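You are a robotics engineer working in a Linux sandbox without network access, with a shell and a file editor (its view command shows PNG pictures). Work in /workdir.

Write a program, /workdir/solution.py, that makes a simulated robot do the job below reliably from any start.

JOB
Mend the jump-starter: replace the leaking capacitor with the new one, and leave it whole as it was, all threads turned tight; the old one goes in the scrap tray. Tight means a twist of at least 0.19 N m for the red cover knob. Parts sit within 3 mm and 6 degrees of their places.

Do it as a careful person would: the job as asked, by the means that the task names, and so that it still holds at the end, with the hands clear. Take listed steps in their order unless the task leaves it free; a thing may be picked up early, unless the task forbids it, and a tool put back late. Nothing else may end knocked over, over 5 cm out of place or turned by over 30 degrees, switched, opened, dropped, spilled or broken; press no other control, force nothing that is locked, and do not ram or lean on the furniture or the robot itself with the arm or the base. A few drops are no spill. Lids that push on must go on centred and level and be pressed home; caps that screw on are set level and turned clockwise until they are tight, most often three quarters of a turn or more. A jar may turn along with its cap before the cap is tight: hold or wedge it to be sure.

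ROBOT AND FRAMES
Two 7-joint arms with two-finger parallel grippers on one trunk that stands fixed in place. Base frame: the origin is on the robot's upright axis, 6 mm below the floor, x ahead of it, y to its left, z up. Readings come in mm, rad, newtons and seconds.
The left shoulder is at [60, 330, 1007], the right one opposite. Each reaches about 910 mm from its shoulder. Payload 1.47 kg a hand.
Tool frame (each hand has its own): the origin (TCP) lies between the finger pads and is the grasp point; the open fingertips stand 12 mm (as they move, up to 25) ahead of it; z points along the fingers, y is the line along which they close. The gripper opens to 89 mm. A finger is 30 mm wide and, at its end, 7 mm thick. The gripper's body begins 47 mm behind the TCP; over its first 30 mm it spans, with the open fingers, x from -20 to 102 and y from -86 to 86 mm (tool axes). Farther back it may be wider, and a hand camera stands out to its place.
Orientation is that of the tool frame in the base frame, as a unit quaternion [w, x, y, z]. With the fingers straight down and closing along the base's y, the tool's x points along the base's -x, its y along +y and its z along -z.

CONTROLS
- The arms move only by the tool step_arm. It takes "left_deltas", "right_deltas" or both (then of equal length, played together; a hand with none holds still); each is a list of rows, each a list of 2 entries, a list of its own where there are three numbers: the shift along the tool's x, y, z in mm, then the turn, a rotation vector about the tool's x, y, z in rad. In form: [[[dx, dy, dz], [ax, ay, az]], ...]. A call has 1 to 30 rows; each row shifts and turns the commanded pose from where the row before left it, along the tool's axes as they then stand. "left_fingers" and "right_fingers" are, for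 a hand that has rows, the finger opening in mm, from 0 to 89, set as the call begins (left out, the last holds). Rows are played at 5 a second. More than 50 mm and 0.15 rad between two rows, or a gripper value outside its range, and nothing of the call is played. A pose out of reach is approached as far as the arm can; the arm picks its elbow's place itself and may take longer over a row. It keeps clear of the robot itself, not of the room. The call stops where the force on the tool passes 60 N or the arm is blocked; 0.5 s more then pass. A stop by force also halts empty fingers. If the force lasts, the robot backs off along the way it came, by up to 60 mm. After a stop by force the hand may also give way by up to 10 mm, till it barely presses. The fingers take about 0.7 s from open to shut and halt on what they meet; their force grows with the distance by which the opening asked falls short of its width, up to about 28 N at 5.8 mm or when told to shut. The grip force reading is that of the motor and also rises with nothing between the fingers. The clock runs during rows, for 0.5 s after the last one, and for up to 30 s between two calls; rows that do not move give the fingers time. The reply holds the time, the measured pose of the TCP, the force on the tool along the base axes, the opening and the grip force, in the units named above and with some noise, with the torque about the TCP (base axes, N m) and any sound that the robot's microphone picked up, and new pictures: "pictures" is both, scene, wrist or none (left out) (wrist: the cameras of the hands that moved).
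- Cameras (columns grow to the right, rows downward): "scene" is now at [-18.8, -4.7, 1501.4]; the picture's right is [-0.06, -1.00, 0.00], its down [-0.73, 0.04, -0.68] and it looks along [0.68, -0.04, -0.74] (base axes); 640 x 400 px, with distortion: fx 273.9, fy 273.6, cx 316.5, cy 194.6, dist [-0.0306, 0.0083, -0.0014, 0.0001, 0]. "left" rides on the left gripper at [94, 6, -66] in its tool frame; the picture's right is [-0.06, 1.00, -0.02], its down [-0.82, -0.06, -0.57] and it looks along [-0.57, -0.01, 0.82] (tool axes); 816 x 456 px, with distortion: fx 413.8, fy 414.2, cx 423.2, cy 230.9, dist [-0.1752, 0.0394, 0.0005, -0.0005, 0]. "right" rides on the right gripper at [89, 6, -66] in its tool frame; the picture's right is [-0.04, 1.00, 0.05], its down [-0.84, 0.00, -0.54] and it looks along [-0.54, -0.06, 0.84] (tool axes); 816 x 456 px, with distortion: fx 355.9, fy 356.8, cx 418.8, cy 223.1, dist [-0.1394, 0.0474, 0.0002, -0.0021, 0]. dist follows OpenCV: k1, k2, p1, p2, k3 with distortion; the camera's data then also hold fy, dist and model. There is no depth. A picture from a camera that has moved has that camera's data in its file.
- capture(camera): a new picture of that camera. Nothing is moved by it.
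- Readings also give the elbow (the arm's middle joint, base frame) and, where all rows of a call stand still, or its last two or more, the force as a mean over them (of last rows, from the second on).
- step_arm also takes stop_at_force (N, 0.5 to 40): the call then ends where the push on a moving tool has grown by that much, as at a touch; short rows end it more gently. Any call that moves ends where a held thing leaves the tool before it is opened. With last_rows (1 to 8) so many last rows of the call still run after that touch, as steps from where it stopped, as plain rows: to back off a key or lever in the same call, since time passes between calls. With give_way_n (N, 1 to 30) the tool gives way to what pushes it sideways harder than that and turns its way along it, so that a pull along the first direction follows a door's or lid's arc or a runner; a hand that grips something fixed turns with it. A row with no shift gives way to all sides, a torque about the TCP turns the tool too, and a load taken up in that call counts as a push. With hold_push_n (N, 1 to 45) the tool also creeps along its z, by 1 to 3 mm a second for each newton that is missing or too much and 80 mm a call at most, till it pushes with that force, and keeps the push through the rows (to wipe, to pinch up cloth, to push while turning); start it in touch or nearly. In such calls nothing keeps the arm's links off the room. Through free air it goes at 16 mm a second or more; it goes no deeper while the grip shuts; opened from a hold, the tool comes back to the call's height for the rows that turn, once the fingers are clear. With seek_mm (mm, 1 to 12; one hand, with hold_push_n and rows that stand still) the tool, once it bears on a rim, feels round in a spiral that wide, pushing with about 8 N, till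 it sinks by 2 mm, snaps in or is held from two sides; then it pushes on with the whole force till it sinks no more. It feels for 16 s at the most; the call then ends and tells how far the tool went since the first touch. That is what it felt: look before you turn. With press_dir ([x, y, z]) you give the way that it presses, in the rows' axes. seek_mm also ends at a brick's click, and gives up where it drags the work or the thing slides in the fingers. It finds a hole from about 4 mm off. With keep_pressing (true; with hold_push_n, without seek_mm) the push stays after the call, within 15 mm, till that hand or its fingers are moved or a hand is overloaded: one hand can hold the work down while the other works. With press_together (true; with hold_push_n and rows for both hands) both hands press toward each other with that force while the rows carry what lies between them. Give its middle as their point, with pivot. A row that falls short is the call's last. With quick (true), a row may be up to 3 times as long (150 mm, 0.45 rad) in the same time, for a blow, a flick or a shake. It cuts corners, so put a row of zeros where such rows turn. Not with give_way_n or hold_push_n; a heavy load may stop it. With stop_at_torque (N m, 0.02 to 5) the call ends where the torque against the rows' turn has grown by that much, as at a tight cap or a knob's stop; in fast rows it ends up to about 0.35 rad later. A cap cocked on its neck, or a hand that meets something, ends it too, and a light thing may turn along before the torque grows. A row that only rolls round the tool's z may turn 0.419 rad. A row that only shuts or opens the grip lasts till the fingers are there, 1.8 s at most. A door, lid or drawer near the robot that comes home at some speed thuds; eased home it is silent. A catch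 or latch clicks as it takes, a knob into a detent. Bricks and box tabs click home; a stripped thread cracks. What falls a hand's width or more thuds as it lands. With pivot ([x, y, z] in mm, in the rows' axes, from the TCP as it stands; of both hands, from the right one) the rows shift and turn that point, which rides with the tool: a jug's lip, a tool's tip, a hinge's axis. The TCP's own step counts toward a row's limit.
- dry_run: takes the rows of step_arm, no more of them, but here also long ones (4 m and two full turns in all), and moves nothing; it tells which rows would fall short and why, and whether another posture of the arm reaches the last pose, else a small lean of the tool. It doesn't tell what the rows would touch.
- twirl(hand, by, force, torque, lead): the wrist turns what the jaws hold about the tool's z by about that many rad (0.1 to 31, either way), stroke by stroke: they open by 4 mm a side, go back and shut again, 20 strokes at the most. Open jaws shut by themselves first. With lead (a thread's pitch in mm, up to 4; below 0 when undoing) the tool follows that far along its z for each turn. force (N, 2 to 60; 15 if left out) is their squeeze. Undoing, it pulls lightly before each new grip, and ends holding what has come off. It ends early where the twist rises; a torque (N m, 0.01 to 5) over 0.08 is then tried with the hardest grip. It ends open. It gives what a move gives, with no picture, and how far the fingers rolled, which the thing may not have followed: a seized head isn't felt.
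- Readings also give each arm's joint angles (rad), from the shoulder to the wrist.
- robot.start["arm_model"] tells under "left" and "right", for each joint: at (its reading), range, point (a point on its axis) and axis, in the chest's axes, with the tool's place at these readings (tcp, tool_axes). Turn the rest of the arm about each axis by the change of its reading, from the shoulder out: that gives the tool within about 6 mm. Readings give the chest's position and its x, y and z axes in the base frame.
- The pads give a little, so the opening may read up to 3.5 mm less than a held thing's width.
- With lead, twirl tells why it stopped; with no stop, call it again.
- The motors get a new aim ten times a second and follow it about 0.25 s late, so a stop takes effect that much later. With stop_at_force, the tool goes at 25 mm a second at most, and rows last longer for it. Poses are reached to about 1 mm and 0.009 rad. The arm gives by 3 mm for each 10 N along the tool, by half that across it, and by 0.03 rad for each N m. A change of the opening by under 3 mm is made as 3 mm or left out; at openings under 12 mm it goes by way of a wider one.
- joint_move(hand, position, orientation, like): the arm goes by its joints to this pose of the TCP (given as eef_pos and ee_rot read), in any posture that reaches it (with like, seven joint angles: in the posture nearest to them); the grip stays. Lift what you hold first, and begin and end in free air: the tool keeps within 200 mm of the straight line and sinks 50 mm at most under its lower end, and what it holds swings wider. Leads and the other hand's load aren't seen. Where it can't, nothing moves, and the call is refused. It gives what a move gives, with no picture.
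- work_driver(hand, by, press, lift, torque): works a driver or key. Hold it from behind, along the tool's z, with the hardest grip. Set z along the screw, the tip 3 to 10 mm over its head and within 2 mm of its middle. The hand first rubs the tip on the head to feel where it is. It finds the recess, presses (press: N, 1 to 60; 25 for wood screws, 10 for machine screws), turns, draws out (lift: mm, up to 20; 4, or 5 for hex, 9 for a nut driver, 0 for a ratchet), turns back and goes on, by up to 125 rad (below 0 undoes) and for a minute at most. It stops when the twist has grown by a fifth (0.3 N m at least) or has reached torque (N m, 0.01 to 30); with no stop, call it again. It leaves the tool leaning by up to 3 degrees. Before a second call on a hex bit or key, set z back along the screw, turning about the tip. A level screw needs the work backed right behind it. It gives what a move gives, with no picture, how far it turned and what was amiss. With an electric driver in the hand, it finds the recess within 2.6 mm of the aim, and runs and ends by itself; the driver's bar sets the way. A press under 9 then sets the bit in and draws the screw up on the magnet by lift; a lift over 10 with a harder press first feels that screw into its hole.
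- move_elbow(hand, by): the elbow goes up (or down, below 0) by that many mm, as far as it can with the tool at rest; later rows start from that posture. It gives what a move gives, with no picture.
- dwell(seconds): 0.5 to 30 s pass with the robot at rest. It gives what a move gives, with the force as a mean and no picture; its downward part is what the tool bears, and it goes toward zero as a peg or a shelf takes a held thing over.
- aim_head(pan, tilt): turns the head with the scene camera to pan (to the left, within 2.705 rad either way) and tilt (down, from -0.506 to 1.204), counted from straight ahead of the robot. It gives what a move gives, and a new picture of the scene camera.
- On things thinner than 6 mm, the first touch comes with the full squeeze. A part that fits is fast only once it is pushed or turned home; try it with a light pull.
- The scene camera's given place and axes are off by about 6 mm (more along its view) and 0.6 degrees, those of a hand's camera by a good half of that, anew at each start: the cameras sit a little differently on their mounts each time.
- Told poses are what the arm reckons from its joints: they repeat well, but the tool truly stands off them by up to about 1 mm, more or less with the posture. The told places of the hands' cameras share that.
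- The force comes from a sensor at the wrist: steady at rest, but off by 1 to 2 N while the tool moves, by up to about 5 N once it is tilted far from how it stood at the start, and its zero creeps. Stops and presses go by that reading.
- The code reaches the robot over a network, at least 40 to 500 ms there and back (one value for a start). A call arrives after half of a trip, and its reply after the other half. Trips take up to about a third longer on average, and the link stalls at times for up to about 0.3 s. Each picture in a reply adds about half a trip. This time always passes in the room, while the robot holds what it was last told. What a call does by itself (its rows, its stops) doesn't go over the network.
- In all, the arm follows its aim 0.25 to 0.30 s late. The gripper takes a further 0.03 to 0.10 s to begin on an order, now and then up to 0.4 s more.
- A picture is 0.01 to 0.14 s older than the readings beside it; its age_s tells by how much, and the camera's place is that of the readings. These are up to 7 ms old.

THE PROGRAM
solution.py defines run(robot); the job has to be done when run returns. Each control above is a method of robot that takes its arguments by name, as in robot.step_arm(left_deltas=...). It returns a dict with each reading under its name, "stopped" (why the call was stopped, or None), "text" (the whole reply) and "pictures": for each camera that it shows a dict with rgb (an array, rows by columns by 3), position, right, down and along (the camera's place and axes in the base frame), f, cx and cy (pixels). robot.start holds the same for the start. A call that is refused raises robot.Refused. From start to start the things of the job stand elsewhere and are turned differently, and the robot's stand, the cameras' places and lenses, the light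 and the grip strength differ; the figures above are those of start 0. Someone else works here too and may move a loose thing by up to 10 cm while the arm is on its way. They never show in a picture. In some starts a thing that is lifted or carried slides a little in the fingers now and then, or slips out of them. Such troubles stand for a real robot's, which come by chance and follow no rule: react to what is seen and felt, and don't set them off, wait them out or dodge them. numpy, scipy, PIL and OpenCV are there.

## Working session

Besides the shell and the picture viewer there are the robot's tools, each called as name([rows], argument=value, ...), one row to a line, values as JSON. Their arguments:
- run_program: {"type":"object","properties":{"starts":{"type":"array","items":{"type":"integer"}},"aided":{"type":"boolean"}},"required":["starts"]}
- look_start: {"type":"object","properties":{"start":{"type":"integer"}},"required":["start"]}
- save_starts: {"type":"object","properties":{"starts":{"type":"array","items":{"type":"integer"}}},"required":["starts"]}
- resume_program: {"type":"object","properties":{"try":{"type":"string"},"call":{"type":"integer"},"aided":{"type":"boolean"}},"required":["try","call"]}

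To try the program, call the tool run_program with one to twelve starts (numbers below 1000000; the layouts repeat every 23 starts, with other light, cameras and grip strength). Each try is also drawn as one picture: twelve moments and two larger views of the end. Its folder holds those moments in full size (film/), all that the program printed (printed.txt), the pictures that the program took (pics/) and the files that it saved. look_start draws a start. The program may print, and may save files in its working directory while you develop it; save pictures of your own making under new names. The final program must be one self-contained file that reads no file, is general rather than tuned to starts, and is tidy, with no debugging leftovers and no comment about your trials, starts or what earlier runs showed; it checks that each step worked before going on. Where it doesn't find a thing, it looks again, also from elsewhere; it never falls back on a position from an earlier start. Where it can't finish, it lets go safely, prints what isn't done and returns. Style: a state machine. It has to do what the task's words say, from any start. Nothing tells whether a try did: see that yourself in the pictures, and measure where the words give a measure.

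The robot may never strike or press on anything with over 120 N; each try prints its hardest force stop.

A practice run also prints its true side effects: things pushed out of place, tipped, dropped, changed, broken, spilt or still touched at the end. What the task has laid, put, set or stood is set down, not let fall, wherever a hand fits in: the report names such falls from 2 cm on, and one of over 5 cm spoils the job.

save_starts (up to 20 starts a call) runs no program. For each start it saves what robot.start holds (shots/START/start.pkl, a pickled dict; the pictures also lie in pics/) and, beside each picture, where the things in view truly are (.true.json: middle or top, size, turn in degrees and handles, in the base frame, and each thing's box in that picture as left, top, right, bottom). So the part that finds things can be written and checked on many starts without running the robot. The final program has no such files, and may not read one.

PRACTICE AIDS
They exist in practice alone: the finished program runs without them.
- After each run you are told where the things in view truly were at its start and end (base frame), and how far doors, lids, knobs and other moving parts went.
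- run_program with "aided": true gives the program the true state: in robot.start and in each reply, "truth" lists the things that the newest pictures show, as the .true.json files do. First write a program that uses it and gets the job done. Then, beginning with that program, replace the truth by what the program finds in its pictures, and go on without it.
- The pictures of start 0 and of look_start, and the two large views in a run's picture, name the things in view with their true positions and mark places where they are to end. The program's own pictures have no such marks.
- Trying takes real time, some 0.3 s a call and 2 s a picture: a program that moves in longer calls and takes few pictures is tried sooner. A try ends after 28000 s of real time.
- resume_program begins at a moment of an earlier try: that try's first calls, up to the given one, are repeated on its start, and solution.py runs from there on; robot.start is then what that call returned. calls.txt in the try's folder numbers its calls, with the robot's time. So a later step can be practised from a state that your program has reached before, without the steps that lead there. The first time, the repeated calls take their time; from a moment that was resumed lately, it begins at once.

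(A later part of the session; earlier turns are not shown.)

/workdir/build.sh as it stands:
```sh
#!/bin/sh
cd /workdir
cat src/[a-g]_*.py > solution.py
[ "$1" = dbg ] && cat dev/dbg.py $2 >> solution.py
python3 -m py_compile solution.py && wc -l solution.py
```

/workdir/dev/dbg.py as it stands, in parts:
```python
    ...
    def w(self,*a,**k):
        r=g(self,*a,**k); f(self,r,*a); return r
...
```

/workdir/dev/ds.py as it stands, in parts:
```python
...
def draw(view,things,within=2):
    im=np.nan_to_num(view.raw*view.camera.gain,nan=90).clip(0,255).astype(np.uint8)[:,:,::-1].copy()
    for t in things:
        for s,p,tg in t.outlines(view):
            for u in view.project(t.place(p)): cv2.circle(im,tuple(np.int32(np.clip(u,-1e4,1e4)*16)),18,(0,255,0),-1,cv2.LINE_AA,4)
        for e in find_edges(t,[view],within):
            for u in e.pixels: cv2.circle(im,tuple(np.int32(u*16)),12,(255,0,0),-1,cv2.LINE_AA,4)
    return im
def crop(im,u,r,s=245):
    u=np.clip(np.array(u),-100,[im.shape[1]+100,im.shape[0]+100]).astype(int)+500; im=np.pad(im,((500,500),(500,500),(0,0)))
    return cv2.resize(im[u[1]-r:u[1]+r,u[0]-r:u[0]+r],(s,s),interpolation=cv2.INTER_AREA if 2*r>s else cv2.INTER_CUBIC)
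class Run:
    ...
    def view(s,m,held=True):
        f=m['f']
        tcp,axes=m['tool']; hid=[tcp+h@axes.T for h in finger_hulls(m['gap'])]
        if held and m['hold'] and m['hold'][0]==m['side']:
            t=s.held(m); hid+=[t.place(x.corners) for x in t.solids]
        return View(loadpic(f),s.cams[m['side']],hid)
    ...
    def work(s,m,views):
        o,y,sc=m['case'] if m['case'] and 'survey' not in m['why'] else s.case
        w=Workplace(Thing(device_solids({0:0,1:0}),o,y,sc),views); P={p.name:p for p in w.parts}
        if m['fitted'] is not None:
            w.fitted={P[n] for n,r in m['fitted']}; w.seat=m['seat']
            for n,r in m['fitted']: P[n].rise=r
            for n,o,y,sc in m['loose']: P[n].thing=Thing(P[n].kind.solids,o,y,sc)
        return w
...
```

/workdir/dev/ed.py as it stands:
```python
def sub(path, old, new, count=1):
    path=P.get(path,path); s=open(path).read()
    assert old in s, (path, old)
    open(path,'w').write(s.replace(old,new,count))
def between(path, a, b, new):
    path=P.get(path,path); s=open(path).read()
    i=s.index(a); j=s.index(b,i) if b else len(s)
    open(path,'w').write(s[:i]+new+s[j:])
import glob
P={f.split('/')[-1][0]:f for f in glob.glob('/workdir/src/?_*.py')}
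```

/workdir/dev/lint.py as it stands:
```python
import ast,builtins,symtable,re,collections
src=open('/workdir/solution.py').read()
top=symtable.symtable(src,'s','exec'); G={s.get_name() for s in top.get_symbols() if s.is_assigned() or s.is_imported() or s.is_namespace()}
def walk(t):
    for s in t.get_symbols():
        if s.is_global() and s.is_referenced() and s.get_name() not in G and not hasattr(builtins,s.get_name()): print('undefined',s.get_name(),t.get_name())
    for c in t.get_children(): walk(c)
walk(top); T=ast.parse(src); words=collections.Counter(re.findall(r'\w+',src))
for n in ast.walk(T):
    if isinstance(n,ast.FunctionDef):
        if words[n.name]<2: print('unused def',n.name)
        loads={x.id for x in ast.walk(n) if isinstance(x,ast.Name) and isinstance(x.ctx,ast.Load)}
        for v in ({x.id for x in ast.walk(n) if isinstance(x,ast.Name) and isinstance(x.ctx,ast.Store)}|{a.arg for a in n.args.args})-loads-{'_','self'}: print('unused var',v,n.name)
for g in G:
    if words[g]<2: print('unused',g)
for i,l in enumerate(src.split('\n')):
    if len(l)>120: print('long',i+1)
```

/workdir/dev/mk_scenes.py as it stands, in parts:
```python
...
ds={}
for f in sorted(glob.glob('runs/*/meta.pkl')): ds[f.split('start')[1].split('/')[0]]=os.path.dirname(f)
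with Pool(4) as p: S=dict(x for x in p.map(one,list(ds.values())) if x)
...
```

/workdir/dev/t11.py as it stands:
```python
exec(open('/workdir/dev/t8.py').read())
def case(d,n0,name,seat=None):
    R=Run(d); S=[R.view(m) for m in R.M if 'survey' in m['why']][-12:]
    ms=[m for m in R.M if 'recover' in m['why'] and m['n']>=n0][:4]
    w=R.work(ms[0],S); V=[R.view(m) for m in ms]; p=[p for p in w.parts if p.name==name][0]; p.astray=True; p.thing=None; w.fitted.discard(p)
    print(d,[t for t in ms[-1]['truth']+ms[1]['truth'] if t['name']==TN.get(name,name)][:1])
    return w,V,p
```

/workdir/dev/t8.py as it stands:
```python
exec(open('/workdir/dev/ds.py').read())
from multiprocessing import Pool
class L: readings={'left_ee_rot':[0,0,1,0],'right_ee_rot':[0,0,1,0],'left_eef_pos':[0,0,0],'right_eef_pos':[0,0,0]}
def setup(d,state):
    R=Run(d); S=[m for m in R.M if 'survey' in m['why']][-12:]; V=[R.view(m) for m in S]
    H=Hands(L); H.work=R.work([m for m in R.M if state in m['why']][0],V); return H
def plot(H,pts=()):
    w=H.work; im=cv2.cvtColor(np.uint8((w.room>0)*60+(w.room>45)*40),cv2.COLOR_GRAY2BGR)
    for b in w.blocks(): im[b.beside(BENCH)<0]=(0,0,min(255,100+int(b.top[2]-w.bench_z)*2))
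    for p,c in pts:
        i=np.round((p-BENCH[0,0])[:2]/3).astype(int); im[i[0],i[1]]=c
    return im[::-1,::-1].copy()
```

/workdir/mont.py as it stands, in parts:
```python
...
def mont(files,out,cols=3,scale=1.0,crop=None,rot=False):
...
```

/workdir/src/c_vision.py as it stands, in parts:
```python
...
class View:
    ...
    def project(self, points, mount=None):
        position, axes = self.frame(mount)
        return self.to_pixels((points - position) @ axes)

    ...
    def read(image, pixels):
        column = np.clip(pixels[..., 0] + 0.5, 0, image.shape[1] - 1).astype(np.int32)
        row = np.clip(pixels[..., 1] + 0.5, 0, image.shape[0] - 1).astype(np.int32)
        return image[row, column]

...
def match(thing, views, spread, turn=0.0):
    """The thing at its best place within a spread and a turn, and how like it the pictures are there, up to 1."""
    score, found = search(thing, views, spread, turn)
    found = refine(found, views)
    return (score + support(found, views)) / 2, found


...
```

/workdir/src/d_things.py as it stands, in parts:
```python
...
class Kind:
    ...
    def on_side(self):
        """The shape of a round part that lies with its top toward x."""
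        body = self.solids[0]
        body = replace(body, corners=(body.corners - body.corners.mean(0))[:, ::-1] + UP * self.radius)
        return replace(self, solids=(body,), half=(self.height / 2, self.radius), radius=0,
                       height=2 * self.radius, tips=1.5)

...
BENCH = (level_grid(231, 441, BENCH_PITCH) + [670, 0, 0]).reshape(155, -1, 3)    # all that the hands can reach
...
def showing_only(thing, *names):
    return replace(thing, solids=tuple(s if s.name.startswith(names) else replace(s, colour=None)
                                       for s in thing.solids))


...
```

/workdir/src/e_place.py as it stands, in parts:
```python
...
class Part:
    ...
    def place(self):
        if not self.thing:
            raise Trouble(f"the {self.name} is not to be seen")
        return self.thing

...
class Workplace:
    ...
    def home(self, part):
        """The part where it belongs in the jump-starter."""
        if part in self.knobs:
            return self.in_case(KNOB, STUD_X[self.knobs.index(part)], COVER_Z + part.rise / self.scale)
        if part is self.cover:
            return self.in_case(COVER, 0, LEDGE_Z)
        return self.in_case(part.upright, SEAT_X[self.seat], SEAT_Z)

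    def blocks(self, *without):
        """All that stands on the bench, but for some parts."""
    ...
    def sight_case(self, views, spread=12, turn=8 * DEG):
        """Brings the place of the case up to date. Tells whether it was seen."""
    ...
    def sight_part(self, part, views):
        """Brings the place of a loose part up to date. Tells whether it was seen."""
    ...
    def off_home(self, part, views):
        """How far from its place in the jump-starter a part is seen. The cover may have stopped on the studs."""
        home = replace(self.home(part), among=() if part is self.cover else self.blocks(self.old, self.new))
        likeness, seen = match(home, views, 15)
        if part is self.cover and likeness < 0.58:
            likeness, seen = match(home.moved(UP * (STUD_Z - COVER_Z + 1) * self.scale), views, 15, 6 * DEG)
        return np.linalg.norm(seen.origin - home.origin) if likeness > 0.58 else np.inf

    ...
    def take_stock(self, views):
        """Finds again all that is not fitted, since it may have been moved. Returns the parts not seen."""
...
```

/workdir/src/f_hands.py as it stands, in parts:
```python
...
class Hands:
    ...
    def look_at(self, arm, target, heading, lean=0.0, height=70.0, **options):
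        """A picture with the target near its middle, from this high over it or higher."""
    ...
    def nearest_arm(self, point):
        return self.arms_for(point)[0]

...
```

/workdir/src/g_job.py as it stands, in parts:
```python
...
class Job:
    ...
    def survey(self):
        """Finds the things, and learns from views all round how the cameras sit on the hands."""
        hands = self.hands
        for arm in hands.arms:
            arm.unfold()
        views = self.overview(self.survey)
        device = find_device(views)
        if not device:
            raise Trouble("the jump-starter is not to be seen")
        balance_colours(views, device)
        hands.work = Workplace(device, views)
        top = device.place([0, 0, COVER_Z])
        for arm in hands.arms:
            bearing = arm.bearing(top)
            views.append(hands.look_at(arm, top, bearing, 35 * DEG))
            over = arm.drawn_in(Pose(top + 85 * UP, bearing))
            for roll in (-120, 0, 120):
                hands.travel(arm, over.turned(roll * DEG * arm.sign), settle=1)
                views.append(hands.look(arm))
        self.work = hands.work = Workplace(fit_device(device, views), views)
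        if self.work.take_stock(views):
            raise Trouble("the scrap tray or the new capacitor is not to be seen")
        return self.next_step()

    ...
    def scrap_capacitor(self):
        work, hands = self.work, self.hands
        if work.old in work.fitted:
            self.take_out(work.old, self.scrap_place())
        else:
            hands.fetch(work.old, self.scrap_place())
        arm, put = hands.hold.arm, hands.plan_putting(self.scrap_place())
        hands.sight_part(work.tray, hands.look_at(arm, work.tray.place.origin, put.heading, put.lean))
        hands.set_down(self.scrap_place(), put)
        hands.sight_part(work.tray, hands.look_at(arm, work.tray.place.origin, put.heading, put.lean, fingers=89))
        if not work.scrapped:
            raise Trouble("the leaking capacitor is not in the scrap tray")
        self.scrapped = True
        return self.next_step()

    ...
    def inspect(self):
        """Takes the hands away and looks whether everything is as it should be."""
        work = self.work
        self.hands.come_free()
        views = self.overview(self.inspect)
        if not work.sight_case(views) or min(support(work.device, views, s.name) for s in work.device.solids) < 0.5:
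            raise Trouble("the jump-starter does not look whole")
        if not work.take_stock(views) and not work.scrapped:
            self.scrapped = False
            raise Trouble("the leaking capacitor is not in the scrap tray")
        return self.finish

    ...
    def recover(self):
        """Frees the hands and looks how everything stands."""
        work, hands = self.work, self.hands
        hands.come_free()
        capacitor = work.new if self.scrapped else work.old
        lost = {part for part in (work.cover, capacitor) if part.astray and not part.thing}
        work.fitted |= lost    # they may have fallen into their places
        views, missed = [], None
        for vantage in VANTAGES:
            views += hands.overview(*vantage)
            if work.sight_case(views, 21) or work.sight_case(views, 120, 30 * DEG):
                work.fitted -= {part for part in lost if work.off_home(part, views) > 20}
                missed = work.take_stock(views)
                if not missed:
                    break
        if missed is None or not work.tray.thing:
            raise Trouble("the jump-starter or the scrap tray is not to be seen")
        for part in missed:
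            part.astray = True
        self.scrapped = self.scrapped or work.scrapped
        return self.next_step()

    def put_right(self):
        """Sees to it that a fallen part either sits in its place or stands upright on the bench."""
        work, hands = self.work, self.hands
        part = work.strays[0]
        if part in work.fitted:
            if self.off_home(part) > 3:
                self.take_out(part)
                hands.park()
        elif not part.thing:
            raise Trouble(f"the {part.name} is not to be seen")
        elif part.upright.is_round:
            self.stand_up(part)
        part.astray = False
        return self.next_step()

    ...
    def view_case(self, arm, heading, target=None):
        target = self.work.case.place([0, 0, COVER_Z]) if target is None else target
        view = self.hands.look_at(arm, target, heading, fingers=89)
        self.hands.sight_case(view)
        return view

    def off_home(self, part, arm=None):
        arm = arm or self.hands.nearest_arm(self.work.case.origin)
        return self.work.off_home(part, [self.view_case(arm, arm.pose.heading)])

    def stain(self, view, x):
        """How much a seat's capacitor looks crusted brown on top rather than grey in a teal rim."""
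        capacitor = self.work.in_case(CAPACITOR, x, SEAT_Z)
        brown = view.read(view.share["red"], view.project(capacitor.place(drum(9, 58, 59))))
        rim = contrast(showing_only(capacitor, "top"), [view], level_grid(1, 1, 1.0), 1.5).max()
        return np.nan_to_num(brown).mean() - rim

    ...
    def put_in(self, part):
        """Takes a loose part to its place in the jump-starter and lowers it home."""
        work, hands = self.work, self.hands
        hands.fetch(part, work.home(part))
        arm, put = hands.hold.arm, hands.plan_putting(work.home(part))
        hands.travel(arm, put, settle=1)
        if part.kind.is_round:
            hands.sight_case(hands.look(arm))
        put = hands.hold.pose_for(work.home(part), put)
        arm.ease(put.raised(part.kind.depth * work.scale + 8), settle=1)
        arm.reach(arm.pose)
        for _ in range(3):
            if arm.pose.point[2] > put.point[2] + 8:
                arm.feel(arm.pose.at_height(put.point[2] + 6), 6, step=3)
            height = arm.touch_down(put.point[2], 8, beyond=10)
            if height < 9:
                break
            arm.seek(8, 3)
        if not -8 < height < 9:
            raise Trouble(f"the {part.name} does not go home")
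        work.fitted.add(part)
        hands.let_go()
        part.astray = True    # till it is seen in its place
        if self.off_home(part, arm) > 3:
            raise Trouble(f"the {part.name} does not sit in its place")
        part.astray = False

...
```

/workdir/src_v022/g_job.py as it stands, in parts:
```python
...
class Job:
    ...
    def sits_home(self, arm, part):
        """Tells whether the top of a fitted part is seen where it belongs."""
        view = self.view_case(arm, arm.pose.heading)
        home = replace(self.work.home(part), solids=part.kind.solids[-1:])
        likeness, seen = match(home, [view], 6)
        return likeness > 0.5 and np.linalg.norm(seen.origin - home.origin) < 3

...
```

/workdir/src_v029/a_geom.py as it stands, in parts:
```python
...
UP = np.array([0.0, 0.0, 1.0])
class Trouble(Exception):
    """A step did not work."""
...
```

View /tmp/a.png

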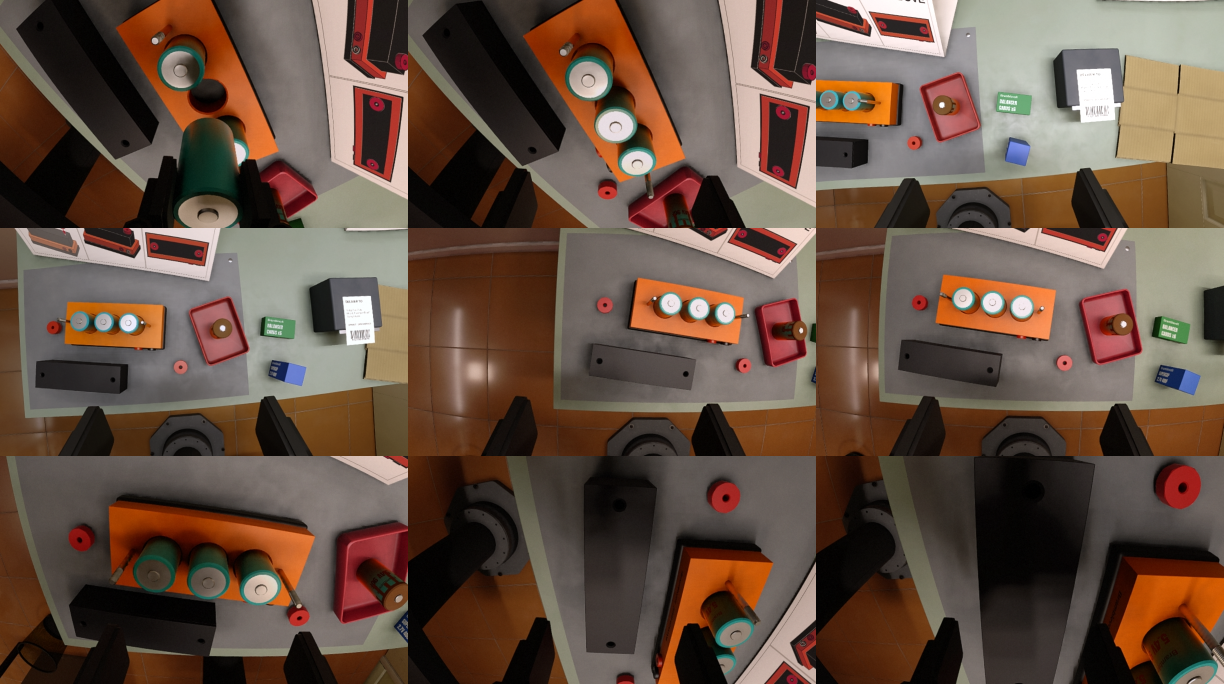

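```bash
cd /workdir && cat > /tmp/p.py <<'E'
exec(open('/workdir/dev/t8.py').read())
mat_room=lambda v,c:np.ones(BENCH.shape[:2])*50
ims=[]
for f in sorted(glob.glob('runs/*/meta.pkl')):
    d=os.path.dirname(f); R=Run(d)
    for m in R.M:
        if 'off_home' in m['why'] and ('cover',0.0) not in m['fitted'] and ('new capacitor',0.0) in m['fitted']:
            v=R.view(m); w=R.work(m,None); w.sight_case([v])
            h=replace(w.home(w.new),among=w.blocks(w.old,w.new)); o=[]
            for t in (h,showing_only(h,'top')):
                l,s=match(t,[v],15); o.append('%.2f %.1f'%(l,np.linalg.norm(s.origin-h.origin)))
            print(d[5:],o)
            if min(float(x[:4]) for x in o)<.66: ims.append(crop(draw(v,[s]),v.project(h.origin+50*UP),90,300))
mont(ims[:8],'/tmp/a.png',4)
E
python3 /tmp/p.py
```

```text
025_start84 ['0.80 0.7', '1.00 0.6']
025_start85 ['0.77 0.3', '1.00 0.4']
025_start86 ['0.77 0.2', '0.94 0.1']
025_start87 ['0.41 0.4', '0.45 2.9']
025_start87 ['0.86 0.6', '1.00 0.6']
025_start87 ['0.86 0.6', '1.00 0.6']
025_start89 ['0.84 0.6', '1.00 0.6']
025_start90 ['0.75 0.3', '0.93 0.1']
025_start91 ['0.78 0.5', '1.00 0.5']
025_start93 ['0.80 0.9', '1.00 0.8']
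025_start96 ['0.82 0.2', '0.96 0.1']
026_start84 ['0.78 0.3', '1.00 0.2']
026_start89 ['0.85 0.3', '1.00 0.3']
026_start91 ['0.77 0.3', '1.00 0.3']
026_start96 ['0.82 0.4', '0.99 0.3']
027_start86 ['0.81 0.1', '0.98 0.2']
027_start89 ['0.87 0.7', '1.00 0.7']
027_start91 ['0.78 0.5', '1.00 0.5']
028_start102 ['0.70 0.4', '0.90 0.6']
030_start209 ['0.69 0.3', '0.90 0.4']
```

View /tmp/a.png

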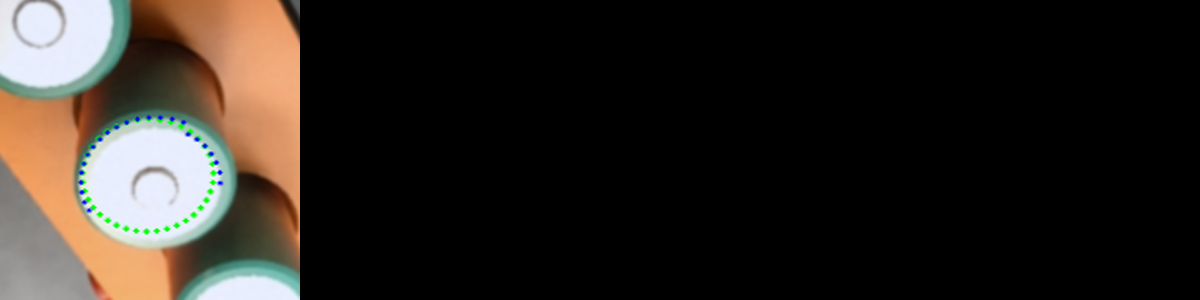

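```bash
cd /workdir && python3 - <<'E'
exec(open('dev/ed.py').read())
sub('e','''        likeness, seen = match(home, views, 15)
        if part is self.cover''','''        likeness, seen = match(showing_only(home, "top") if part is self.new else home, views, 15)
        if part is self.cover''')
between('g','    def off_home(self','    def stain','''    def sits_home(self, part, arm):
        """Whether a fitted part is seen in its place. Glare may hide it from one side."""
        work = self.work
        return any(work.off_home(part, [self.view_case(arm, heading)]) < 3
                   for heading in (arm.pose.heading, work.case.yaw, work.case.yaw + np.pi))

''')
sub('g','            if self.off_home(part) > 3:\n','            if not self.sits_home(part, hands.nearest_arm(work.case.origin)):\n')
sub('g','        if self.off_home(part, arm) > 3:\n','        if not self.sits_home(part, arm):\n')
sub('g','''        hands.sight_part(work.tray, hands.look_at(arm, work.tray.place.origin, put.heading, put.lean, fingers=89))
        if not work.scrapped:''','''        view = hands.look_at(arm, work.tray.place.origin, put.heading, put.lean, fingers=89)
        hands.sight_part(work.tray, view)
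        hands.sight_part(work.old, view)
        if not work.scrapped:''')
sub('g','''        if not work.take_stock(views) and not work.scrapped:
            self.scrapped = False
''','''        if work.take_stock(views):
            raise Trouble("the leaking capacitor or the scrap tray is not to be seen")
        if not work.scrapped:
            self.scrapped = False
''')
sub('d','height=2 * self.radius, tips=1.5)','height=2 * self.radius, alike=max(self.alike, 0.55), tips=1.5)')
E
grep -h "leaking capacitor.*\[595\|FIND leaking" runs/025*/log.txt runs/02[67]*/log.txt | cut -c1-60,200-420 | head -5; ./build.sh && python3 dev/lint.py; ./build.sh dbg dev/y2.py
```

```text
   FIND leaking capacitor side ('[595.3 -195.4 749.0]', 'err0.19 srch 0.45[4 21] sup 0.43 srch 0.40[20 -16] sup 0.40 srch 0.73[9 -29] sup 0.58 srch 0.69[-19 26] sup 0.58 srch 0.73[7 -25] sup 0.69 srch 0.60[17 -26] sup 0.54
   PART True leaking capacitor [595.1 -195.5 749.0] err [-96
   PART True leaking capacitor [595.4 -196.1 749.0] err [-96
   PART True leaking capacitor [595.6 -194.5 749.0] err [-96
   PART True leaking capacitor [595.7 -192.3 749.0] err [-96
1818 solution.py
1922 solution.py
```

```bash
cd /workdir && grep -h "PART True leaking capacitor \[595" runs/025*/log.txt | sed 's/.*tilt//'; sed -i 's/(.5 if .knob. in key\[0\] else .8)/(.3 if "knob" in key[0] else .4)/' dev/y2.py; ./build.sh dbg dev/y2.py
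```

```text
 0 srch 0.76[0 0] sup 0.62
 0 srch 0.83[0 0] sup 0.41
 0 srch 0.67[0 1] sup 0.64
 0 srch 0.76[0 3] sup 0.62
 0 srch 0.81[0 -3] sup 0.43
 0 srch 0.67[0 2] sup 0.60
 0 srch 0.76[0 1] sup 0.62
 0 srch 0.84[0 0] sup 0.37
 0 srch 0.75[0 3] sup 0.63
1922 solution.py
```

run_program(starts=[131,132,134,136,138,141], aided=true)

```text
start 131: the program crashed; ended at 0 s after 0 calls; force stops 0; side effects: none; picture: runs/031_start131/film.png
truly, at the start (base frame, mm): capacitor middle [559.0, 54.0, 770.0], turned -144.0 degrees; black cover middle [670.0, -12.0, 803.0], turned -78.0 degrees; red cover knob middle [654.0, 59.0, 833.0], turned -78.0 degrees; red cover knob middle [685.0, -82.0, 833.0], turned -78.0 degrees; jump scrap top [648.0, -196.0, 742.0], turned -98.0 degrees; boxed cell middle [553.0, -315.0, 757.0], turned -68.0 degrees; scrap tray middle [648.0, -196.0, 753.0], turned -98.0 degrees; jump-starter case middle [669.0, -12.0, 787.0], turned -78.0 degrees; card pack middle [689.0, -328.0, 750.0], turned -56.0 degrees
truly, at the end (base frame, mm): capacitor middle [559.0, 54.0, 770.0], turned -144.0 degrees; black cover middle [670.0, -12.0, 803.0], turned -78.0 degrees; red cover knob middle [654.0, 59.0, 833.0], turned -78.0 degrees; red cover knob middle [685.0, -82.0, 833.0], turned -78.0 degrees; jump scrap top [648.0, -196.0, 742.0], turned -98.0 degrees; boxed cell middle [553.0, -315.0, 757.0], turned -68.0 degrees; scrap tray middle [648.0, -196.0, 753.0], turned -98.0 degrees; jump-starter case middle [669.0, -12.0, 787.0], turned -78.0 degrees; card pack middle [689.0, -328.0, 750.0], turned -56.0 degrees
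Traceback (most recent call last):
  File "solution.py", line 1868, in <module>
    _after(Job,'off_home',lambda s,r,p,*a:print('   OFF',p.name,'%.1f'%r,_S()))
    ~~~~~~^^^^^^^^^^^^^^^^^^^^^^^^^^^^^^^^^^^^^^^^^^^^^^^^^^^^^^^^^^^^^^^^^^^^^
  File "solution.py", line 1858, in _after
    g=getattr(cls,name)
AttributeError: type object 'Job' has no attribute 'off_home'

start 132: the program crashed; ended at 0 s after 0 calls; force stops 0; side effects: none; picture: runs/031_start132/film.png
truly, at the start (base frame, mm): capacitor middle [586.0, 105.0, 780.0], turned 139.0 degrees; black cover middle [713.0, 121.0, 813.0], turned -93.0 degrees; red cover knob middle [717.0, 195.0, 844.0], turned -93.0 degrees; red cover knob middle [709.0, 47.0, 844.0], turned -93.0 degrees; jump scrap top [717.0, -70.0, 751.0], turned -79.0 degrees; boxed cell middle [658.0, -219.0, 787.0], turned -93.0 degrees; scrap tray middle [717.0, -70.0, 761.0], turned -79.0 degrees; jump-starter case middle [712.0, 121.0, 797.0], turned -93.0 degrees; card pack middle [759.0, -236.0, 758.0], turned -84.0 degrees
truly, at the end (base frame, mm): capacitor middle [586.0, 105.0, 780.0], turned 139.0 degrees; black cover middle [713.0, 121.0, 813.0], turned -93.0 degrees; red cover knob middle [717.0, 195.0, 844.0], turned -93.0 degrees; red cover knob middle [709.0, 47.0, 844.0], turned -93.0 degrees; jump scrap top [717.0, -70.0, 751.0], turned -79.0 degrees; boxed cell middle [658.0, -219.0, 787.0], turned -93.0 degrees; scrap tray middle [717.0, -70.0, 761.0], turned -79.0 degrees; jump-starter case middle [712.0, 121.0, 797.0], turned -93.0 degrees; card pack middle [759.0, -236.0, 758.0], turned -84.0 degrees
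Traceback (most recent call last):
  File "solution.py", line 1868, in <module>
    _after(Job,'off_home',lambda s,r,p,*a:print('   OFF',p.name,'%.1f'%r,_S()))
    ~~~~~~^^^^^^^^^^^^^^^^^^^^^^^^^^^^^^^^^^^^^^^^^^^^^^^^^^^^^^^^^^^^^^^^^^^^^
  File "solution.py", line 1858, in _after
    g=getattr(cls,name)
AttributeError: type object 'Job' has no attribute 'off_home'

start 134: the program crashed; ended at 0 s after 0 calls; force stops 0; side effects: none; picture: runs/031_start134/film.png
truly, at the start (base frame, mm): capacitor middle [607.0, 80.0, 779.0], turned -96.0 degrees; black cover middle [689.0, 136.0, 809.0], turned -93.0 degrees; red cover knob middle [693.0, 202.0, 837.0], turned -93.0 degrees; red cover knob middle [686.0, 69.0, 837.0], turned -93.0 degrees; jump scrap top [677.0, -83.0, 753.0], turned -79.0 degrees; boxed cell middle [588.0, -211.0, 768.0], turned -92.0 degrees; scrap tray middle [677.0, -83.0, 764.0], turned -79.0 degrees; card pack middle [728.0, -243.0, 760.0], turned -50.0 degrees; shipping label middle [716.0, -380.0, 824.0], turned -84.0 degrees; jump-starter case middle [688.0, 136.0, 795.0], turned -93.0 degrees
truly, at the end (base frame, mm): capacitor middle [607.0, 80.0, 779.0], turned -96.0 degrees; black cover middle [689.0, 136.0, 809.0], turned -93.0 degrees; red cover knob middle [693.0, 202.0, 837.0], turned -93.0 degrees; red cover knob middle [686.0, 69.0, 837.0], turned -93.0 degrees; jump scrap top [677.0, -83.0, 753.0], turned -79.0 degrees; boxed cell middle [588.0, -211.0, 768.0], turned -92.0 degrees; scrap tray middle [677.0, -83.0, 764.0], turned -79.0 degrees; card pack middle [728.0, -243.0, 760.0], turned -50.0 degrees; shipping label middle [716.0, -380.0, 824.0], turned -84.0 degrees; jump-starter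 case middle [688.0, 136.0, 795.0], turned -93.0 degrees
Traceback (most recent call last):
  File "solution.py", line 1868, in <module>
    _after(Job,'off_home',lambda s,r,p,*a:print('   OFF',p.name,'%.1f'%r,_S()))
    ~~~~~~^^^^^^^^^^^^^^^^^^^^^^^^^^^^^^^^^^^^^^^^^^^^^^^^^^^^^^^^^^^^^^^^^^^^^
  File "solution.py", line 1858, in _after
    g=getattr(cls,name)
AttributeError: type object 'Job' has no attribute 'off_home'

start 136: the program crashed; ended at 0 s after 0 calls; force stops 0; side effects: none; picture: runs/031_start136/film.png
truly, at the start (base frame, mm): capacitor middle [551.0, 212.0, 776.0], turned 26.0 degrees; black cover middle [666.0, 186.0, 808.0], turned -81.0 degrees; red cover knob middle [655.0, 255.0, 837.0], turned -81.0 degrees; red cover knob middle [677.0, 117.0, 837.0], turned -81.0 degrees; jump scrap top [653.0, 9.0, 749.0], turned -88.0 degrees; jump-starter case middle [665.0, 186.0, 793.0], turned -81.0 degrees; boxed cell middle [591.0, -242.0, 766.0], turned -82.0 degrees; scrap tray middle [653.0, 9.0, 760.0], turned -88.0 degrees
truly, at the end (base frame, mm): capacitor middle [551.0, 212.0, 776.0], turned 26.0 degrees; black cover middle [666.0, 186.0, 808.0], turned -81.0 degrees; red cover knob middle [655.0, 255.0, 837.0], turned -81.0 degrees; red cover knob middle [677.0, 117.0, 837.0], turned -81.0 degrees; jump scrap top [653.0, 9.0, 749.0], turned -88.0 degrees; jump-starter case middle [665.0, 186.0, 793.0], turned -81.0 degrees; boxed cell middle [591.0, -242.0, 766.0], turned -82.0 degrees; scrap tray middle [653.0, 9.0, 760.0], turned -88.0 degrees
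Traceback (most recent call last):
  File "solution.py", line 1868, in <module>
    _after(Job,'off_home',lambda s,r,p,*a:print('   OFF',p.name,'%.1f'%r,_S()))
    ~~~~~~^^^^^^^^^^^^^^^^^^^^^^^^^^^^^^^^^^^^^^^^^^^^^^^^^^^^^^^^^^^^^^^^^^^^^
  File "solution.py", line 1858, in _after
    g=getattr(cls,name)
AttributeError: type object 'Job' has no attribute 'off_home'

start 138: the program crashed; ended at 0 s after 0 calls; force stops 0; side effects: none; picture: runs/031_start138/film.png
truly, at the start (base frame, mm): capacitor middle [600.0, 201.0, 776.0], turned 130.0 degrees; black cover middle [708.0, 67.0, 807.0], turned -99.0 degrees; red cover knob middle [719.0, 134.0, 836.0], turned -99.0 degrees; red cover knob middle [698.0, 0.0, 836.0], turned -99.0 degrees; jump scrap top [695.0, -126.0, 750.0], turned -77.0 degrees; jump-starter case middle [707.0, 67.0, 792.0], turned -99.0 degrees
truly, at the end (base frame, mm): capacitor middle [600.0, 201.0, 776.0], turned 130.0 degrees; black cover middle [708.0, 67.0, 807.0], turned -99.0 degrees; red cover knob middle [719.0, 134.0, 836.0], turned -99.0 degrees; red cover knob middle [698.0, 0.0, 836.0], turned -99.0 degrees; jump scrap top [695.0, -126.0, 750.0], turned -77.0 degrees; jump-starter case middle [707.0, 67.0, 792.0], turned -99.0 degrees
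Traceback (most recent call last):
  File "solution.py", line 1868, in <module>
    _after(Job,'off_home',lambda s,r,p,*a:print('   OFF',p.name,'%.1f'%r,_S()))
    ~~~~~~^^^^^^^^^^^^^^^^^^^^^^^^^^^^^^^^^^^^^^^^^^^^^^^^^^^^^^^^^^^^^^^^^^^^^
  File "solution.py", line 1858, in _after
    g=getattr(cls,name)
AttributeError: type object 'Job' has no attribute 'off_home'

start 141: the program crashed; ended at 0 s after 0 calls; force stops 0; side effects: none; picture: runs/031_start141/film.png
truly, at the start (base frame, mm): capacitor middle [772.0, 219.0, 766.0], turned -94.0 degrees; black cover middle [672.0, 149.0, 797.0], turned -98.0 degrees; red cover knob middle [682.0, 216.0, 825.0], turned -98.0 degrees; red cover knob middle [663.0, 82.0, 825.0], turned -98.0 degrees; jump scrap top [664.0, -12.0, 740.0], turned -97.0 degrees; jump-starter case middle [671.0, 149.0, 782.0], turned -98.0 degrees; boxed cell middle [629.0, -161.0, 755.0], turned -114.0 degrees; scrap tray middle [664.0, -12.0, 750.0], turned -97.0 degrees
truly, at the end (base frame, mm): capacitor middle [772.0, 219.0, 766.0], turned -94.0 degrees; black cover middle [672.0, 149.0, 797.0], turned -98.0 degrees; red cover knob middle [682.0, 216.0, 825.0], turned -98.0 degrees; red cover knob middle [663.0, 82.0, 825.0], turned -98.0 degrees; jump scrap top [664.0, -12.0, 740.0], turned -97.0 degrees; jump-starter case middle [671.0, 149.0, 782.0], turned -98.0 degrees; boxed cell middle [629.0, -161.0, 755.0], turned -114.0 degrees; scrap tray middle [664.0, -12.0, 750.0], turned -97.0 degrees
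Traceback (most recent call last):
  File "solution.py", line 1868, in <module>
    _after(Job,'off_home',lambda s,r,p,*a:print('   OFF',p.name,'%.1f'%r,_S()))
    ~~~~~~^^^^^^^^^^^^^^^^^^^^^^^^^^^^^^^^^^^^^^^^^^^^^^^^^^^^^^^^^^^^^^^^^^^^^
  File "solution.py", line 1858, in _after
    g=getattr(cls,name)
AttributeError: type object 'Job' has no attribute 'off_home'
```

```bash
cd /workdir && sed -i "s/_after(Job,'off_home'/_after(Workplace,'off_home'/" dev/dbg.py && sed -i 's/python3 -m py_compile solution.py/python3 -c "import runpy; runpy.run_path(\\"solution.py\\")"/' build.sh && ./build.sh dbg dev/y2.py
```

```text
1922 solution.py
```

run_program(starts=[131,132,134,136,138,141], aided=true)

```text
start 131: the program ran to its end; ended at 900 s after 313 calls; force stops 0; side effects: none; picture: runs/032_start131/film.png
truly, at the start (base frame, mm): capacitor middle [559.0, 54.0, 770.0], turned -144.0 degrees; black cover middle [670.0, -12.0, 803.0], turned -78.0 degrees; red cover knob middle [654.0, 59.0, 833.0], turned -78.0 degrees; red cover knob middle [685.0, -82.0, 833.0], turned -78.0 degrees; jump scrap top [648.0, -196.0, 742.0], turned -98.0 degrees; boxed cell middle [553.0, -315.0, 757.0], turned -68.0 degrees; scrap tray middle [648.0, -196.0, 753.0], turned -98.0 degrees; jump-starter case middle [669.0, -12.0, 787.0], turned -78.0 degrees; card pack middle [689.0, -328.0, 750.0], turned -56.0 degrees
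truly, at the end (base frame, mm): capacitor middle [660.0, 31.0, 788.0], turned -78.0 degrees; capacitor middle [559.0, 54.0, 770.0], turned -144.0 degrees; capacitor middle [679.0, -55.0, 788.0], turned -78.0 degrees; black cover middle [612.0, 135.0, 785.0], turned -95.0 degrees; red cover knob middle [577.0, -8.0, 745.0], turned -143.0 degrees; red cover knob middle [596.0, -93.0, 745.0], turned 90.0 degrees; leaking capacitor middle [670.0, -12.0, 788.0], turned -78.0 degrees; jump scrap top [648.0, -196.0, 742.0], turned -98.0 degrees; shipping label middle [667.0, -504.0, 813.0], turned -90.0 degrees; boxed cell middle [553.0, -315.0, 757.0], turned -68.0 degrees; label feeder middle [700.0, -504.0, 775.0], turned -90.0 degrees; card pack middle [689.0, -328.0, 750.0], turned -56.0 degrees; shipping box left bottom flap middle [669.0, -652.0, 746.0], turned to 0.0 degrees (shut 90.0, open 0.0); scrap tray middle [648.0, -196.0, 753.0], turned -98.0 degrees; shipping box front bottom flap middle [647.0, -672.0, 740.0], turned to 0.0 degrees (shut 90.0, open 0.0); shipping box left wall middle [732.0, -706.0, 746.0], turned to 2.0 degrees (shut 90.0, open 0.0)
truly, parts that move: shipping box left bottom flap turns from 90 (shut) to 0 (open) degrees: 0 at the start, 0 to 0 on the way, 0 at the end; shipping box front bottom flap turns from 90 (shut) to 0 (open) degrees: 0 at the start, 0 to 0 on the way, 0 at the end; shipping box left wall turns from 90 (shut) to 0 (open) degrees: 2 at the start, 2 to 2 on the way, 2 at the end; shipping box back bottom flap turns from 90 (shut) to 0 (open) degrees: 0 at the start, 0 to 0 on the way, 0 at the end

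start 132: the program ran to its end; ended at 1051 s after 482 calls; force stops 0; side effects: none; picture: runs/032_start132/film.png
truly, at the start (base frame, mm): capacitor middle [586.0, 105.0, 780.0], turned 139.0 degrees; black cover middle [713.0, 121.0, 813.0], turned -93.0 degrees; red cover knob middle [717.0, 195.0, 844.0], turned -93.0 degrees; red cover knob middle [709.0, 47.0, 844.0], turned -93.0 degrees; jump scrap top [717.0, -70.0, 751.0], turned -79.0 degrees; boxed cell middle [658.0, -219.0, 787.0], turned -93.0 degrees; scrap tray middle [717.0, -70.0, 761.0], turned -79.0 degrees; jump-starter case middle [712.0, 121.0, 797.0], turned -93.0 degrees; card pack middle [759.0, -236.0, 758.0], turned -84.0 degrees
truly, at the end (base frame, mm): capacitor middle [715.0, 165.0, 798.0], turned -159.0 degrees; capacitor middle [713.0, 121.0, 798.0], turned -94.0 degrees; capacitor middle [710.0, 76.0, 798.0], turned -93.0 degrees; black cover middle [651.0, 259.0, 770.0], turned 175.0 degrees; red cover knob middle [625.0, 196.0, 755.0], turned 47.0 degrees; red cover knob middle [570.0, 195.0, 755.0], turned 159.0 degrees; leaking capacitor middle [720.0, -71.0, 784.0], turned -46.0 degrees; jump scrap top [717.0, -70.0, 751.0], turned -79.0 degrees; shipping label middle [753.0, -400.0, 822.0], turned -84.0 degrees; boxed cell middle [658.0, -219.0, 787.0], turned -93.0 degrees; label feeder middle [785.0, -396.0, 785.0], turned -84.0 degrees; shipping box left bottom flap middle [680.0, -630.0, 755.0], turned to 0.0 degrees (shut 90.0, open 0.0); shipping box left wall middle [752.0, -591.0, 755.0], turned to 2.0 degrees (shut 90.0, open 0.0); shipping box front bottom flap middle [691.0, -659.0, 749.0], turned to 0.0 degrees (shut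 90.0, open 0.0); card pack middle [759.0, -236.0, 758.0], turned -84.0 degrees; shipping box middle [767.0, -617.0, 749.0], turned -61.0 degrees
truly, parts that move: shipping box left bottom flap turns from 90 (shut) to 0 (open) degrees: 0 at the start, 0 to 0 on the way, 0 at the end; shipping box left wall turns from 90 (shut) to 0 (open) degrees: 2 at the start, 2 to 2 on the way, 2 at the end; shipping box front bottom flap turns from 90 (shut) to 0 (open) degrees: 0 at the start, 0 to 0 on the way, 0 at the end; shipping box left top flap turns from 90 (shut) to 0 (open) degrees: 0 at the start, 0 to 0 on the way, 0 at the end; shipping box front top flap turns from 90 (shut) to 0 (open) degrees: 0 at the start, 0 to 0 on the way, 0 at the end

start 134: the program ran to its end; ended at 1134 s after 556 calls; force stops 0; side effects: the hand isn't clear of jump cap0; picture: runs/032_start134/film.png
truly, at the start (base frame, mm): capacitor middle [607.0, 80.0, 779.0], turned -96.0 degrees; black cover middle [689.0, 136.0, 809.0], turned -93.0 degrees; red cover knob middle [693.0, 202.0, 837.0], turned -93.0 degrees; red cover knob middle [686.0, 69.0, 837.0], turned -93.0 degrees; jump scrap top [677.0, -83.0, 753.0], turned -79.0 degrees; boxed cell middle [588.0, -211.0, 768.0], turned -92.0 degrees; scrap tray middle [677.0, -83.0, 764.0], turned -79.0 degrees; card pack middle [728.0, -243.0, 760.0], turned -50.0 degrees; shipping label middle [716.0, -380.0, 824.0], turned -84.0 degrees; jump-starter case middle [688.0, 136.0, 795.0], turned -93.0 degrees
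truly, at the end (base frame, mm): black cover middle [689.0, 143.0, 809.0], turned -93.0 degrees; red cover knob middle [692.0, 208.0, 837.0], turned -52.0 degrees; red cover knob middle [685.0, 76.0, 837.0], turned 124.0 degrees; leaking capacitor middle [680.0, -83.0, 783.0], turned -64.0 degrees; jump scrap top [677.0, -83.0, 753.0], turned -79.0 degrees; jump-starter case middle [687.0, 142.0, 795.0], turned -93.0 degrees; scrap tray middle [677.0, -83.0, 764.0], turned -79.0 degrees; shipping label middle [716.0, -380.0, 824.0], turned -84.0 degrees; leaflet middle [914.0, 140.0, 882.0], turned -85.0 degrees; shipping box left bottom flap middle [652.0, -507.0, 758.0], turned to 0.0 degrees (shut 90.0, open 0.0); shipping box front bottom flap middle [630.0, -528.0, 751.0], turned to 0.0 degrees (shut 90.0, open 0.0); label feeder middle [749.0, -376.0, 787.0], turned -84.0 degrees; shipping box left wall middle [715.0, -561.0, 758.0], turned to 2.0 degrees (shut 90.0, open 0.0); shipping box back bottom flap middle [532.0, -642.0, 760.0], turned to 0.0 degrees (shut 90.0, open 0.0); boxed cell middle [588.0, -211.0, 768.0], turned -92.0 degrees; shipping box right bottom flap middle [516.0, -667.0, 754.0], turned to -0.0 degrees (shut 90.0, open 0.0)
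truly, parts that move: shipping box left bottom flap turns from 90 (shut) to 0 (open) degrees: 0 at the start, 0 to 0 on the way, 0 at the end; shipping box front bottom flap turns from 90 (shut) to 0 (open) degrees: 0 at the start, 0 to 0 on the way, 0 at the end; shipping box left wall turns from 90 (shut) to 0 (open) degrees: 2 at the start, 2 to 2 on the way, 2 at the end; shipping box back bottom flap turns from 90 (shut) to 0 (open) degrees: 0 at the start, 0 to 0 on the way, 0 at the end; shipping box right bottom flap turns from 90 (shut) to 0 (open) degrees: -0 at the start, -0 to -0 on the way, -0 at the end; shipping box back wall turns from 90 (shut) to 0 (open) degrees: 178 at the start, 178 to 178 on the way, 178 at the end; shipping box left top flap turns from 90 (shut) to 0 (open) degrees: 0 at the start, 0 to 0 on the way, 0 at the end; shipping box front top flap turns from 90 (shut) to 0 (open) degrees: 0 at the start, 0 to 0 on the way, 0 at the end

start 136: the program ran to its end; ended at 1207 s after 480 calls; force stops 0; side effects: the hand isn't clear of jump knob1; picture: runs/032_start136/film.png
truly, at the start (base frame, mm): capacitor middle [551.0, 212.0, 776.0], turned 26.0 degrees; black cover middle [666.0, 186.0, 808.0], turned -81.0 degrees; red cover knob middle [655.0, 255.0, 837.0], turned -81.0 degrees; red cover knob middle [677.0, 117.0, 837.0], turned -81.0 degrees; jump scrap top [653.0, 9.0, 749.0], turned -88.0 degrees; jump-starter case middle [665.0, 186.0, 793.0], turned -81.0 degrees; boxed cell middle [591.0, -242.0, 766.0], turned -82.0 degrees; scrap tray middle [653.0, 9.0, 760.0], turned -88.0 degrees
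truly, at the end (base frame, mm): black cover middle [661.0, 192.0, 808.0], turned -86.0 degrees; red cover knob middle [656.0, 261.0, 837.0], turned -140.0 degrees; red cover knob middle [666.0, 122.0, 837.0], turned 101.0 degrees; leaking capacitor middle [657.0, 12.0, 780.0], turned 93.0 degrees; jump scrap top [653.0, 9.0, 749.0], turned -88.0 degrees; jump-starter case middle [660.0, 191.0, 793.0], turned -86.0 degrees; scrap tray middle [653.0, 9.0, 760.0], turned -88.0 degrees; shipping box left bottom flap middle [651.0, -455.0, 754.0], turned to 0.0 degrees (shut 90.0, open 0.0); shipping box front bottom flap middle [637.0, -482.0, 747.0], turned to 0.0 degrees (shut 90.0, open 0.0); shipping label middle [711.0, -302.0, 820.0], turned -84.0 degrees; leaflet middle [932.0, 215.0, 878.0], turned -83.0 degrees; boxed cell middle [591.0, -242.0, 766.0], turned -82.0 degrees; shipping box left wall middle [729.0, -484.0, 754.0], turned to 2.0 degrees (shut 90.0, open 0.0); card pack middle [740.0, -149.0, 758.0], turned -60.0 degrees; shipping box back bottom flap middle [585.0, -622.0, 756.0], turned to 0.0 degrees (shut 90.0, open 0.0); label feeder middle [744.0, -299.0, 783.0], turned -84.0 degrees
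truly, parts that move: shipping box left bottom flap turns from 90 (shut) to 0 (open) degrees: 0 at the start, 0 to 0 on the way, 0 at the end; shipping box front bottom flap turns from 90 (shut) to 0 (open) degrees: 0 at the start, 0 to 0 on the way, 0 at the end; shipping box left wall turns from 90 (shut) to 0 (open) degrees: 2 at the start, 2 to 2 on the way, 2 at the end; shipping box back bottom flap turns from 90 (shut) to 0 (open) degrees: 0 at the start, 0 to 0 on the way, 0 at the end; shipping box right bottom flap turns from 90 (shut) to 0 (open) degrees: -0 at the start, -0 to -0 on the way, -0 at the end; shipping box back wall turns from 90 (shut) to 0 (open) degrees: 178 at the start, 178 to 178 on the way, 178 at the end; shipping box left top flap turns from 90 (shut) to 0 (open) degrees: 0 at the start, 0 to 0 on the way, 0 at the end

start 138: the program ran to its end; ended at 1145 s after 348 calls; force stops 0; side effects: none; picture: runs/032_start138/film.png
truly, at the start (base frame, mm): capacitor middle [600.0, 201.0, 776.0], turned 130.0 degrees; black cover middle [708.0, 67.0, 807.0], turned -99.0 degrees; red cover knob middle [719.0, 134.0, 836.0], turned -99.0 degrees; red cover knob middle [698.0, 0.0, 836.0], turned -99.0 degrees; jump scrap top [695.0, -126.0, 750.0], turned -77.0 degrees; jump-starter case middle [707.0, 67.0, 792.0], turned -99.0 degrees
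truly, at the end (base frame, mm): capacitor middle [716.0, 108.0, 793.0], turned -99.0 degrees; capacitor middle [709.0, 67.0, 793.0], turned -99.0 degrees; capacitor middle [600.0, 201.0, 776.0], turned 130.0 degrees; black cover middle [621.0, 84.0, 768.0], turned -116.0 degrees; red cover knob middle [715.0, 206.0, 753.0], turned 156.0 degrees; red cover knob middle [595.0, -62.0, 753.0], turned 156.0 degrees; leaking capacitor middle [702.0, 26.0, 793.0], turned -98.0 degrees; jump scrap top [695.0, -126.0, 750.0], turned -77.0 degrees; boxed cell middle [641.0, -345.0, 766.0], turned -117.0 degrees; shipping label middle [756.0, -420.0, 821.0], turned -85.0 degrees; label feeder middle [789.0, -417.0, 784.0], turned -85.0 degrees; card pack middle [729.0, -243.0, 757.0], turned -54.0 degrees; shipping box left bottom flap middle [668.0, -667.0, 754.0], turned to 0.0 degrees (shut 90.0, open 0.0); shipping box left wall middle [742.0, -630.0, 754.0], turned to 2.0 degrees (shut 90.0, open 0.0); shipping box front bottom flap middle [678.0, -696.0, 748.0], turned to 0.0 degrees (shut 90.0, open 0.0); shipping box left top flap middle [815.0, -592.0, 754.0], turned to 0.0 degrees (shut 90.0, open 0.0)
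truly, parts that move: shipping box left bottom flap turns from 90 (shut) to 0 (open) degrees: 0 at the start, 0 to 0 on the way, 0 at the end; shipping box left wall turns from 90 (shut) to 0 (open) degrees: 2 at the start, 2 to 2 on the way, 2 at the end; shipping box front bottom flap turns from 90 (shut) to 0 (open) degrees: 0 at the start, 0 to 0 on the way, 0 at the end; shipping box left top flap turns from 90 (shut) to 0 (open) degrees: 0 at the start, 0 to 0 on the way, 0 at the end; shipping box front top flap turns from 90 (shut) to 0 (open) degrees: 0 at the start, 0 to 0 on the way, 0 at the end

start 141: the program ran to its end; ended at 978 s after 449 calls; force stops 0; side effects: jump old was dropped, not set down; picture: runs/032_start141/film.png
truly, at the start (base frame, mm): capacitor middle [772.0, 219.0, 766.0], turned -94.0 degrees; black cover middle [672.0, 149.0, 797.0], turned -98.0 degrees; red cover knob middle [682.0, 216.0, 825.0], turned -98.0 degrees; red cover knob middle [663.0, 82.0, 825.0], turned -98.0 degrees; jump scrap top [664.0, -12.0, 740.0], turned -97.0 degrees; jump-starter case middle [671.0, 149.0, 782.0], turned -98.0 degrees; boxed cell middle [629.0, -161.0, 755.0], turned -114.0 degrees; scrap tray middle [664.0, -12.0, 750.0], turned -97.0 degrees
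truly, at the end (base frame, mm): capacitor middle [678.0, 190.0, 783.0], turned -98.0 degrees; capacitor middle [672.0, 149.0, 783.0], turned -98.0 degrees; capacitor middle [676.0, 98.0, 791.0], turned 41.0 degrees; black cover middle [583.0, 203.0, 757.0], turned -98.0 degrees; red cover knob middle [679.0, 292.0, 743.0], turned -42.0 degrees; red cover knob middle [594.0, 334.0, 743.0], turned 119.0 degrees; leaking capacitor middle [665.0, -15.0, 770.0], turned -98.0 degrees; jump scrap top [664.0, -12.0, 740.0], turned -97.0 degrees; shipping label middle [697.0, -331.0, 811.0], turned -88.0 degrees; shipping box back bottom flap middle [581.0, -586.0, 747.0], turned to 0.0 degrees (shut 90.0, open 0.0); shipping box front bottom flap middle [693.0, -486.0, 738.0], turned to 0.0 degrees (shut 90.0, open 0.0); shipping box left bottom flap middle [718.0, -468.0, 744.0], turned to 0.0 degrees (shut 90.0, open 0.0); label feeder middle [730.0, -330.0, 773.0], turned -88.0 degrees; shipping box right bottom flap middle [562.0, -609.0, 740.0], turned to -0.0 degrees (shut 90.0, open 0.0); shipping box back wall middle [639.0, -650.0, 747.0], turned to 178.0 degrees (shut 90.0, open 0.0); shipping box left wall middle [773.0, -530.0, 744.0], turned to 2.0 degrees (shut 90.0, open 0.0)
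truly, parts that move: shipping box back bottom flap turns from 90 (shut) to 0 (open) degrees: 0 at the start, 0 to 0 on the way, 0 at the end; shipping box front bottom flap turns from 90 (shut) to 0 (open) degrees: 0 at the start, 0 to 0 on the way, 0 at the end; shipping box left bottom flap turns from 90 (shut) to 0 (open) degrees: 0 at the start, 0 to 0 on the way, 0 at the end; shipping box right bottom flap turns from 90 (shut) to 0 (open) degrees: -0 at the start, -0 to -0 on the way, -0 at the end; shipping box back wall turns from 90 (shut) to 0 (open) degrees: 178 at the start, 178 to 178 on the way, 178 at the end; shipping box left wall turns from 90 (shut) to 0 (open) degrees: 2 at the start, 2 to 2 on the way, 2 at the end
```

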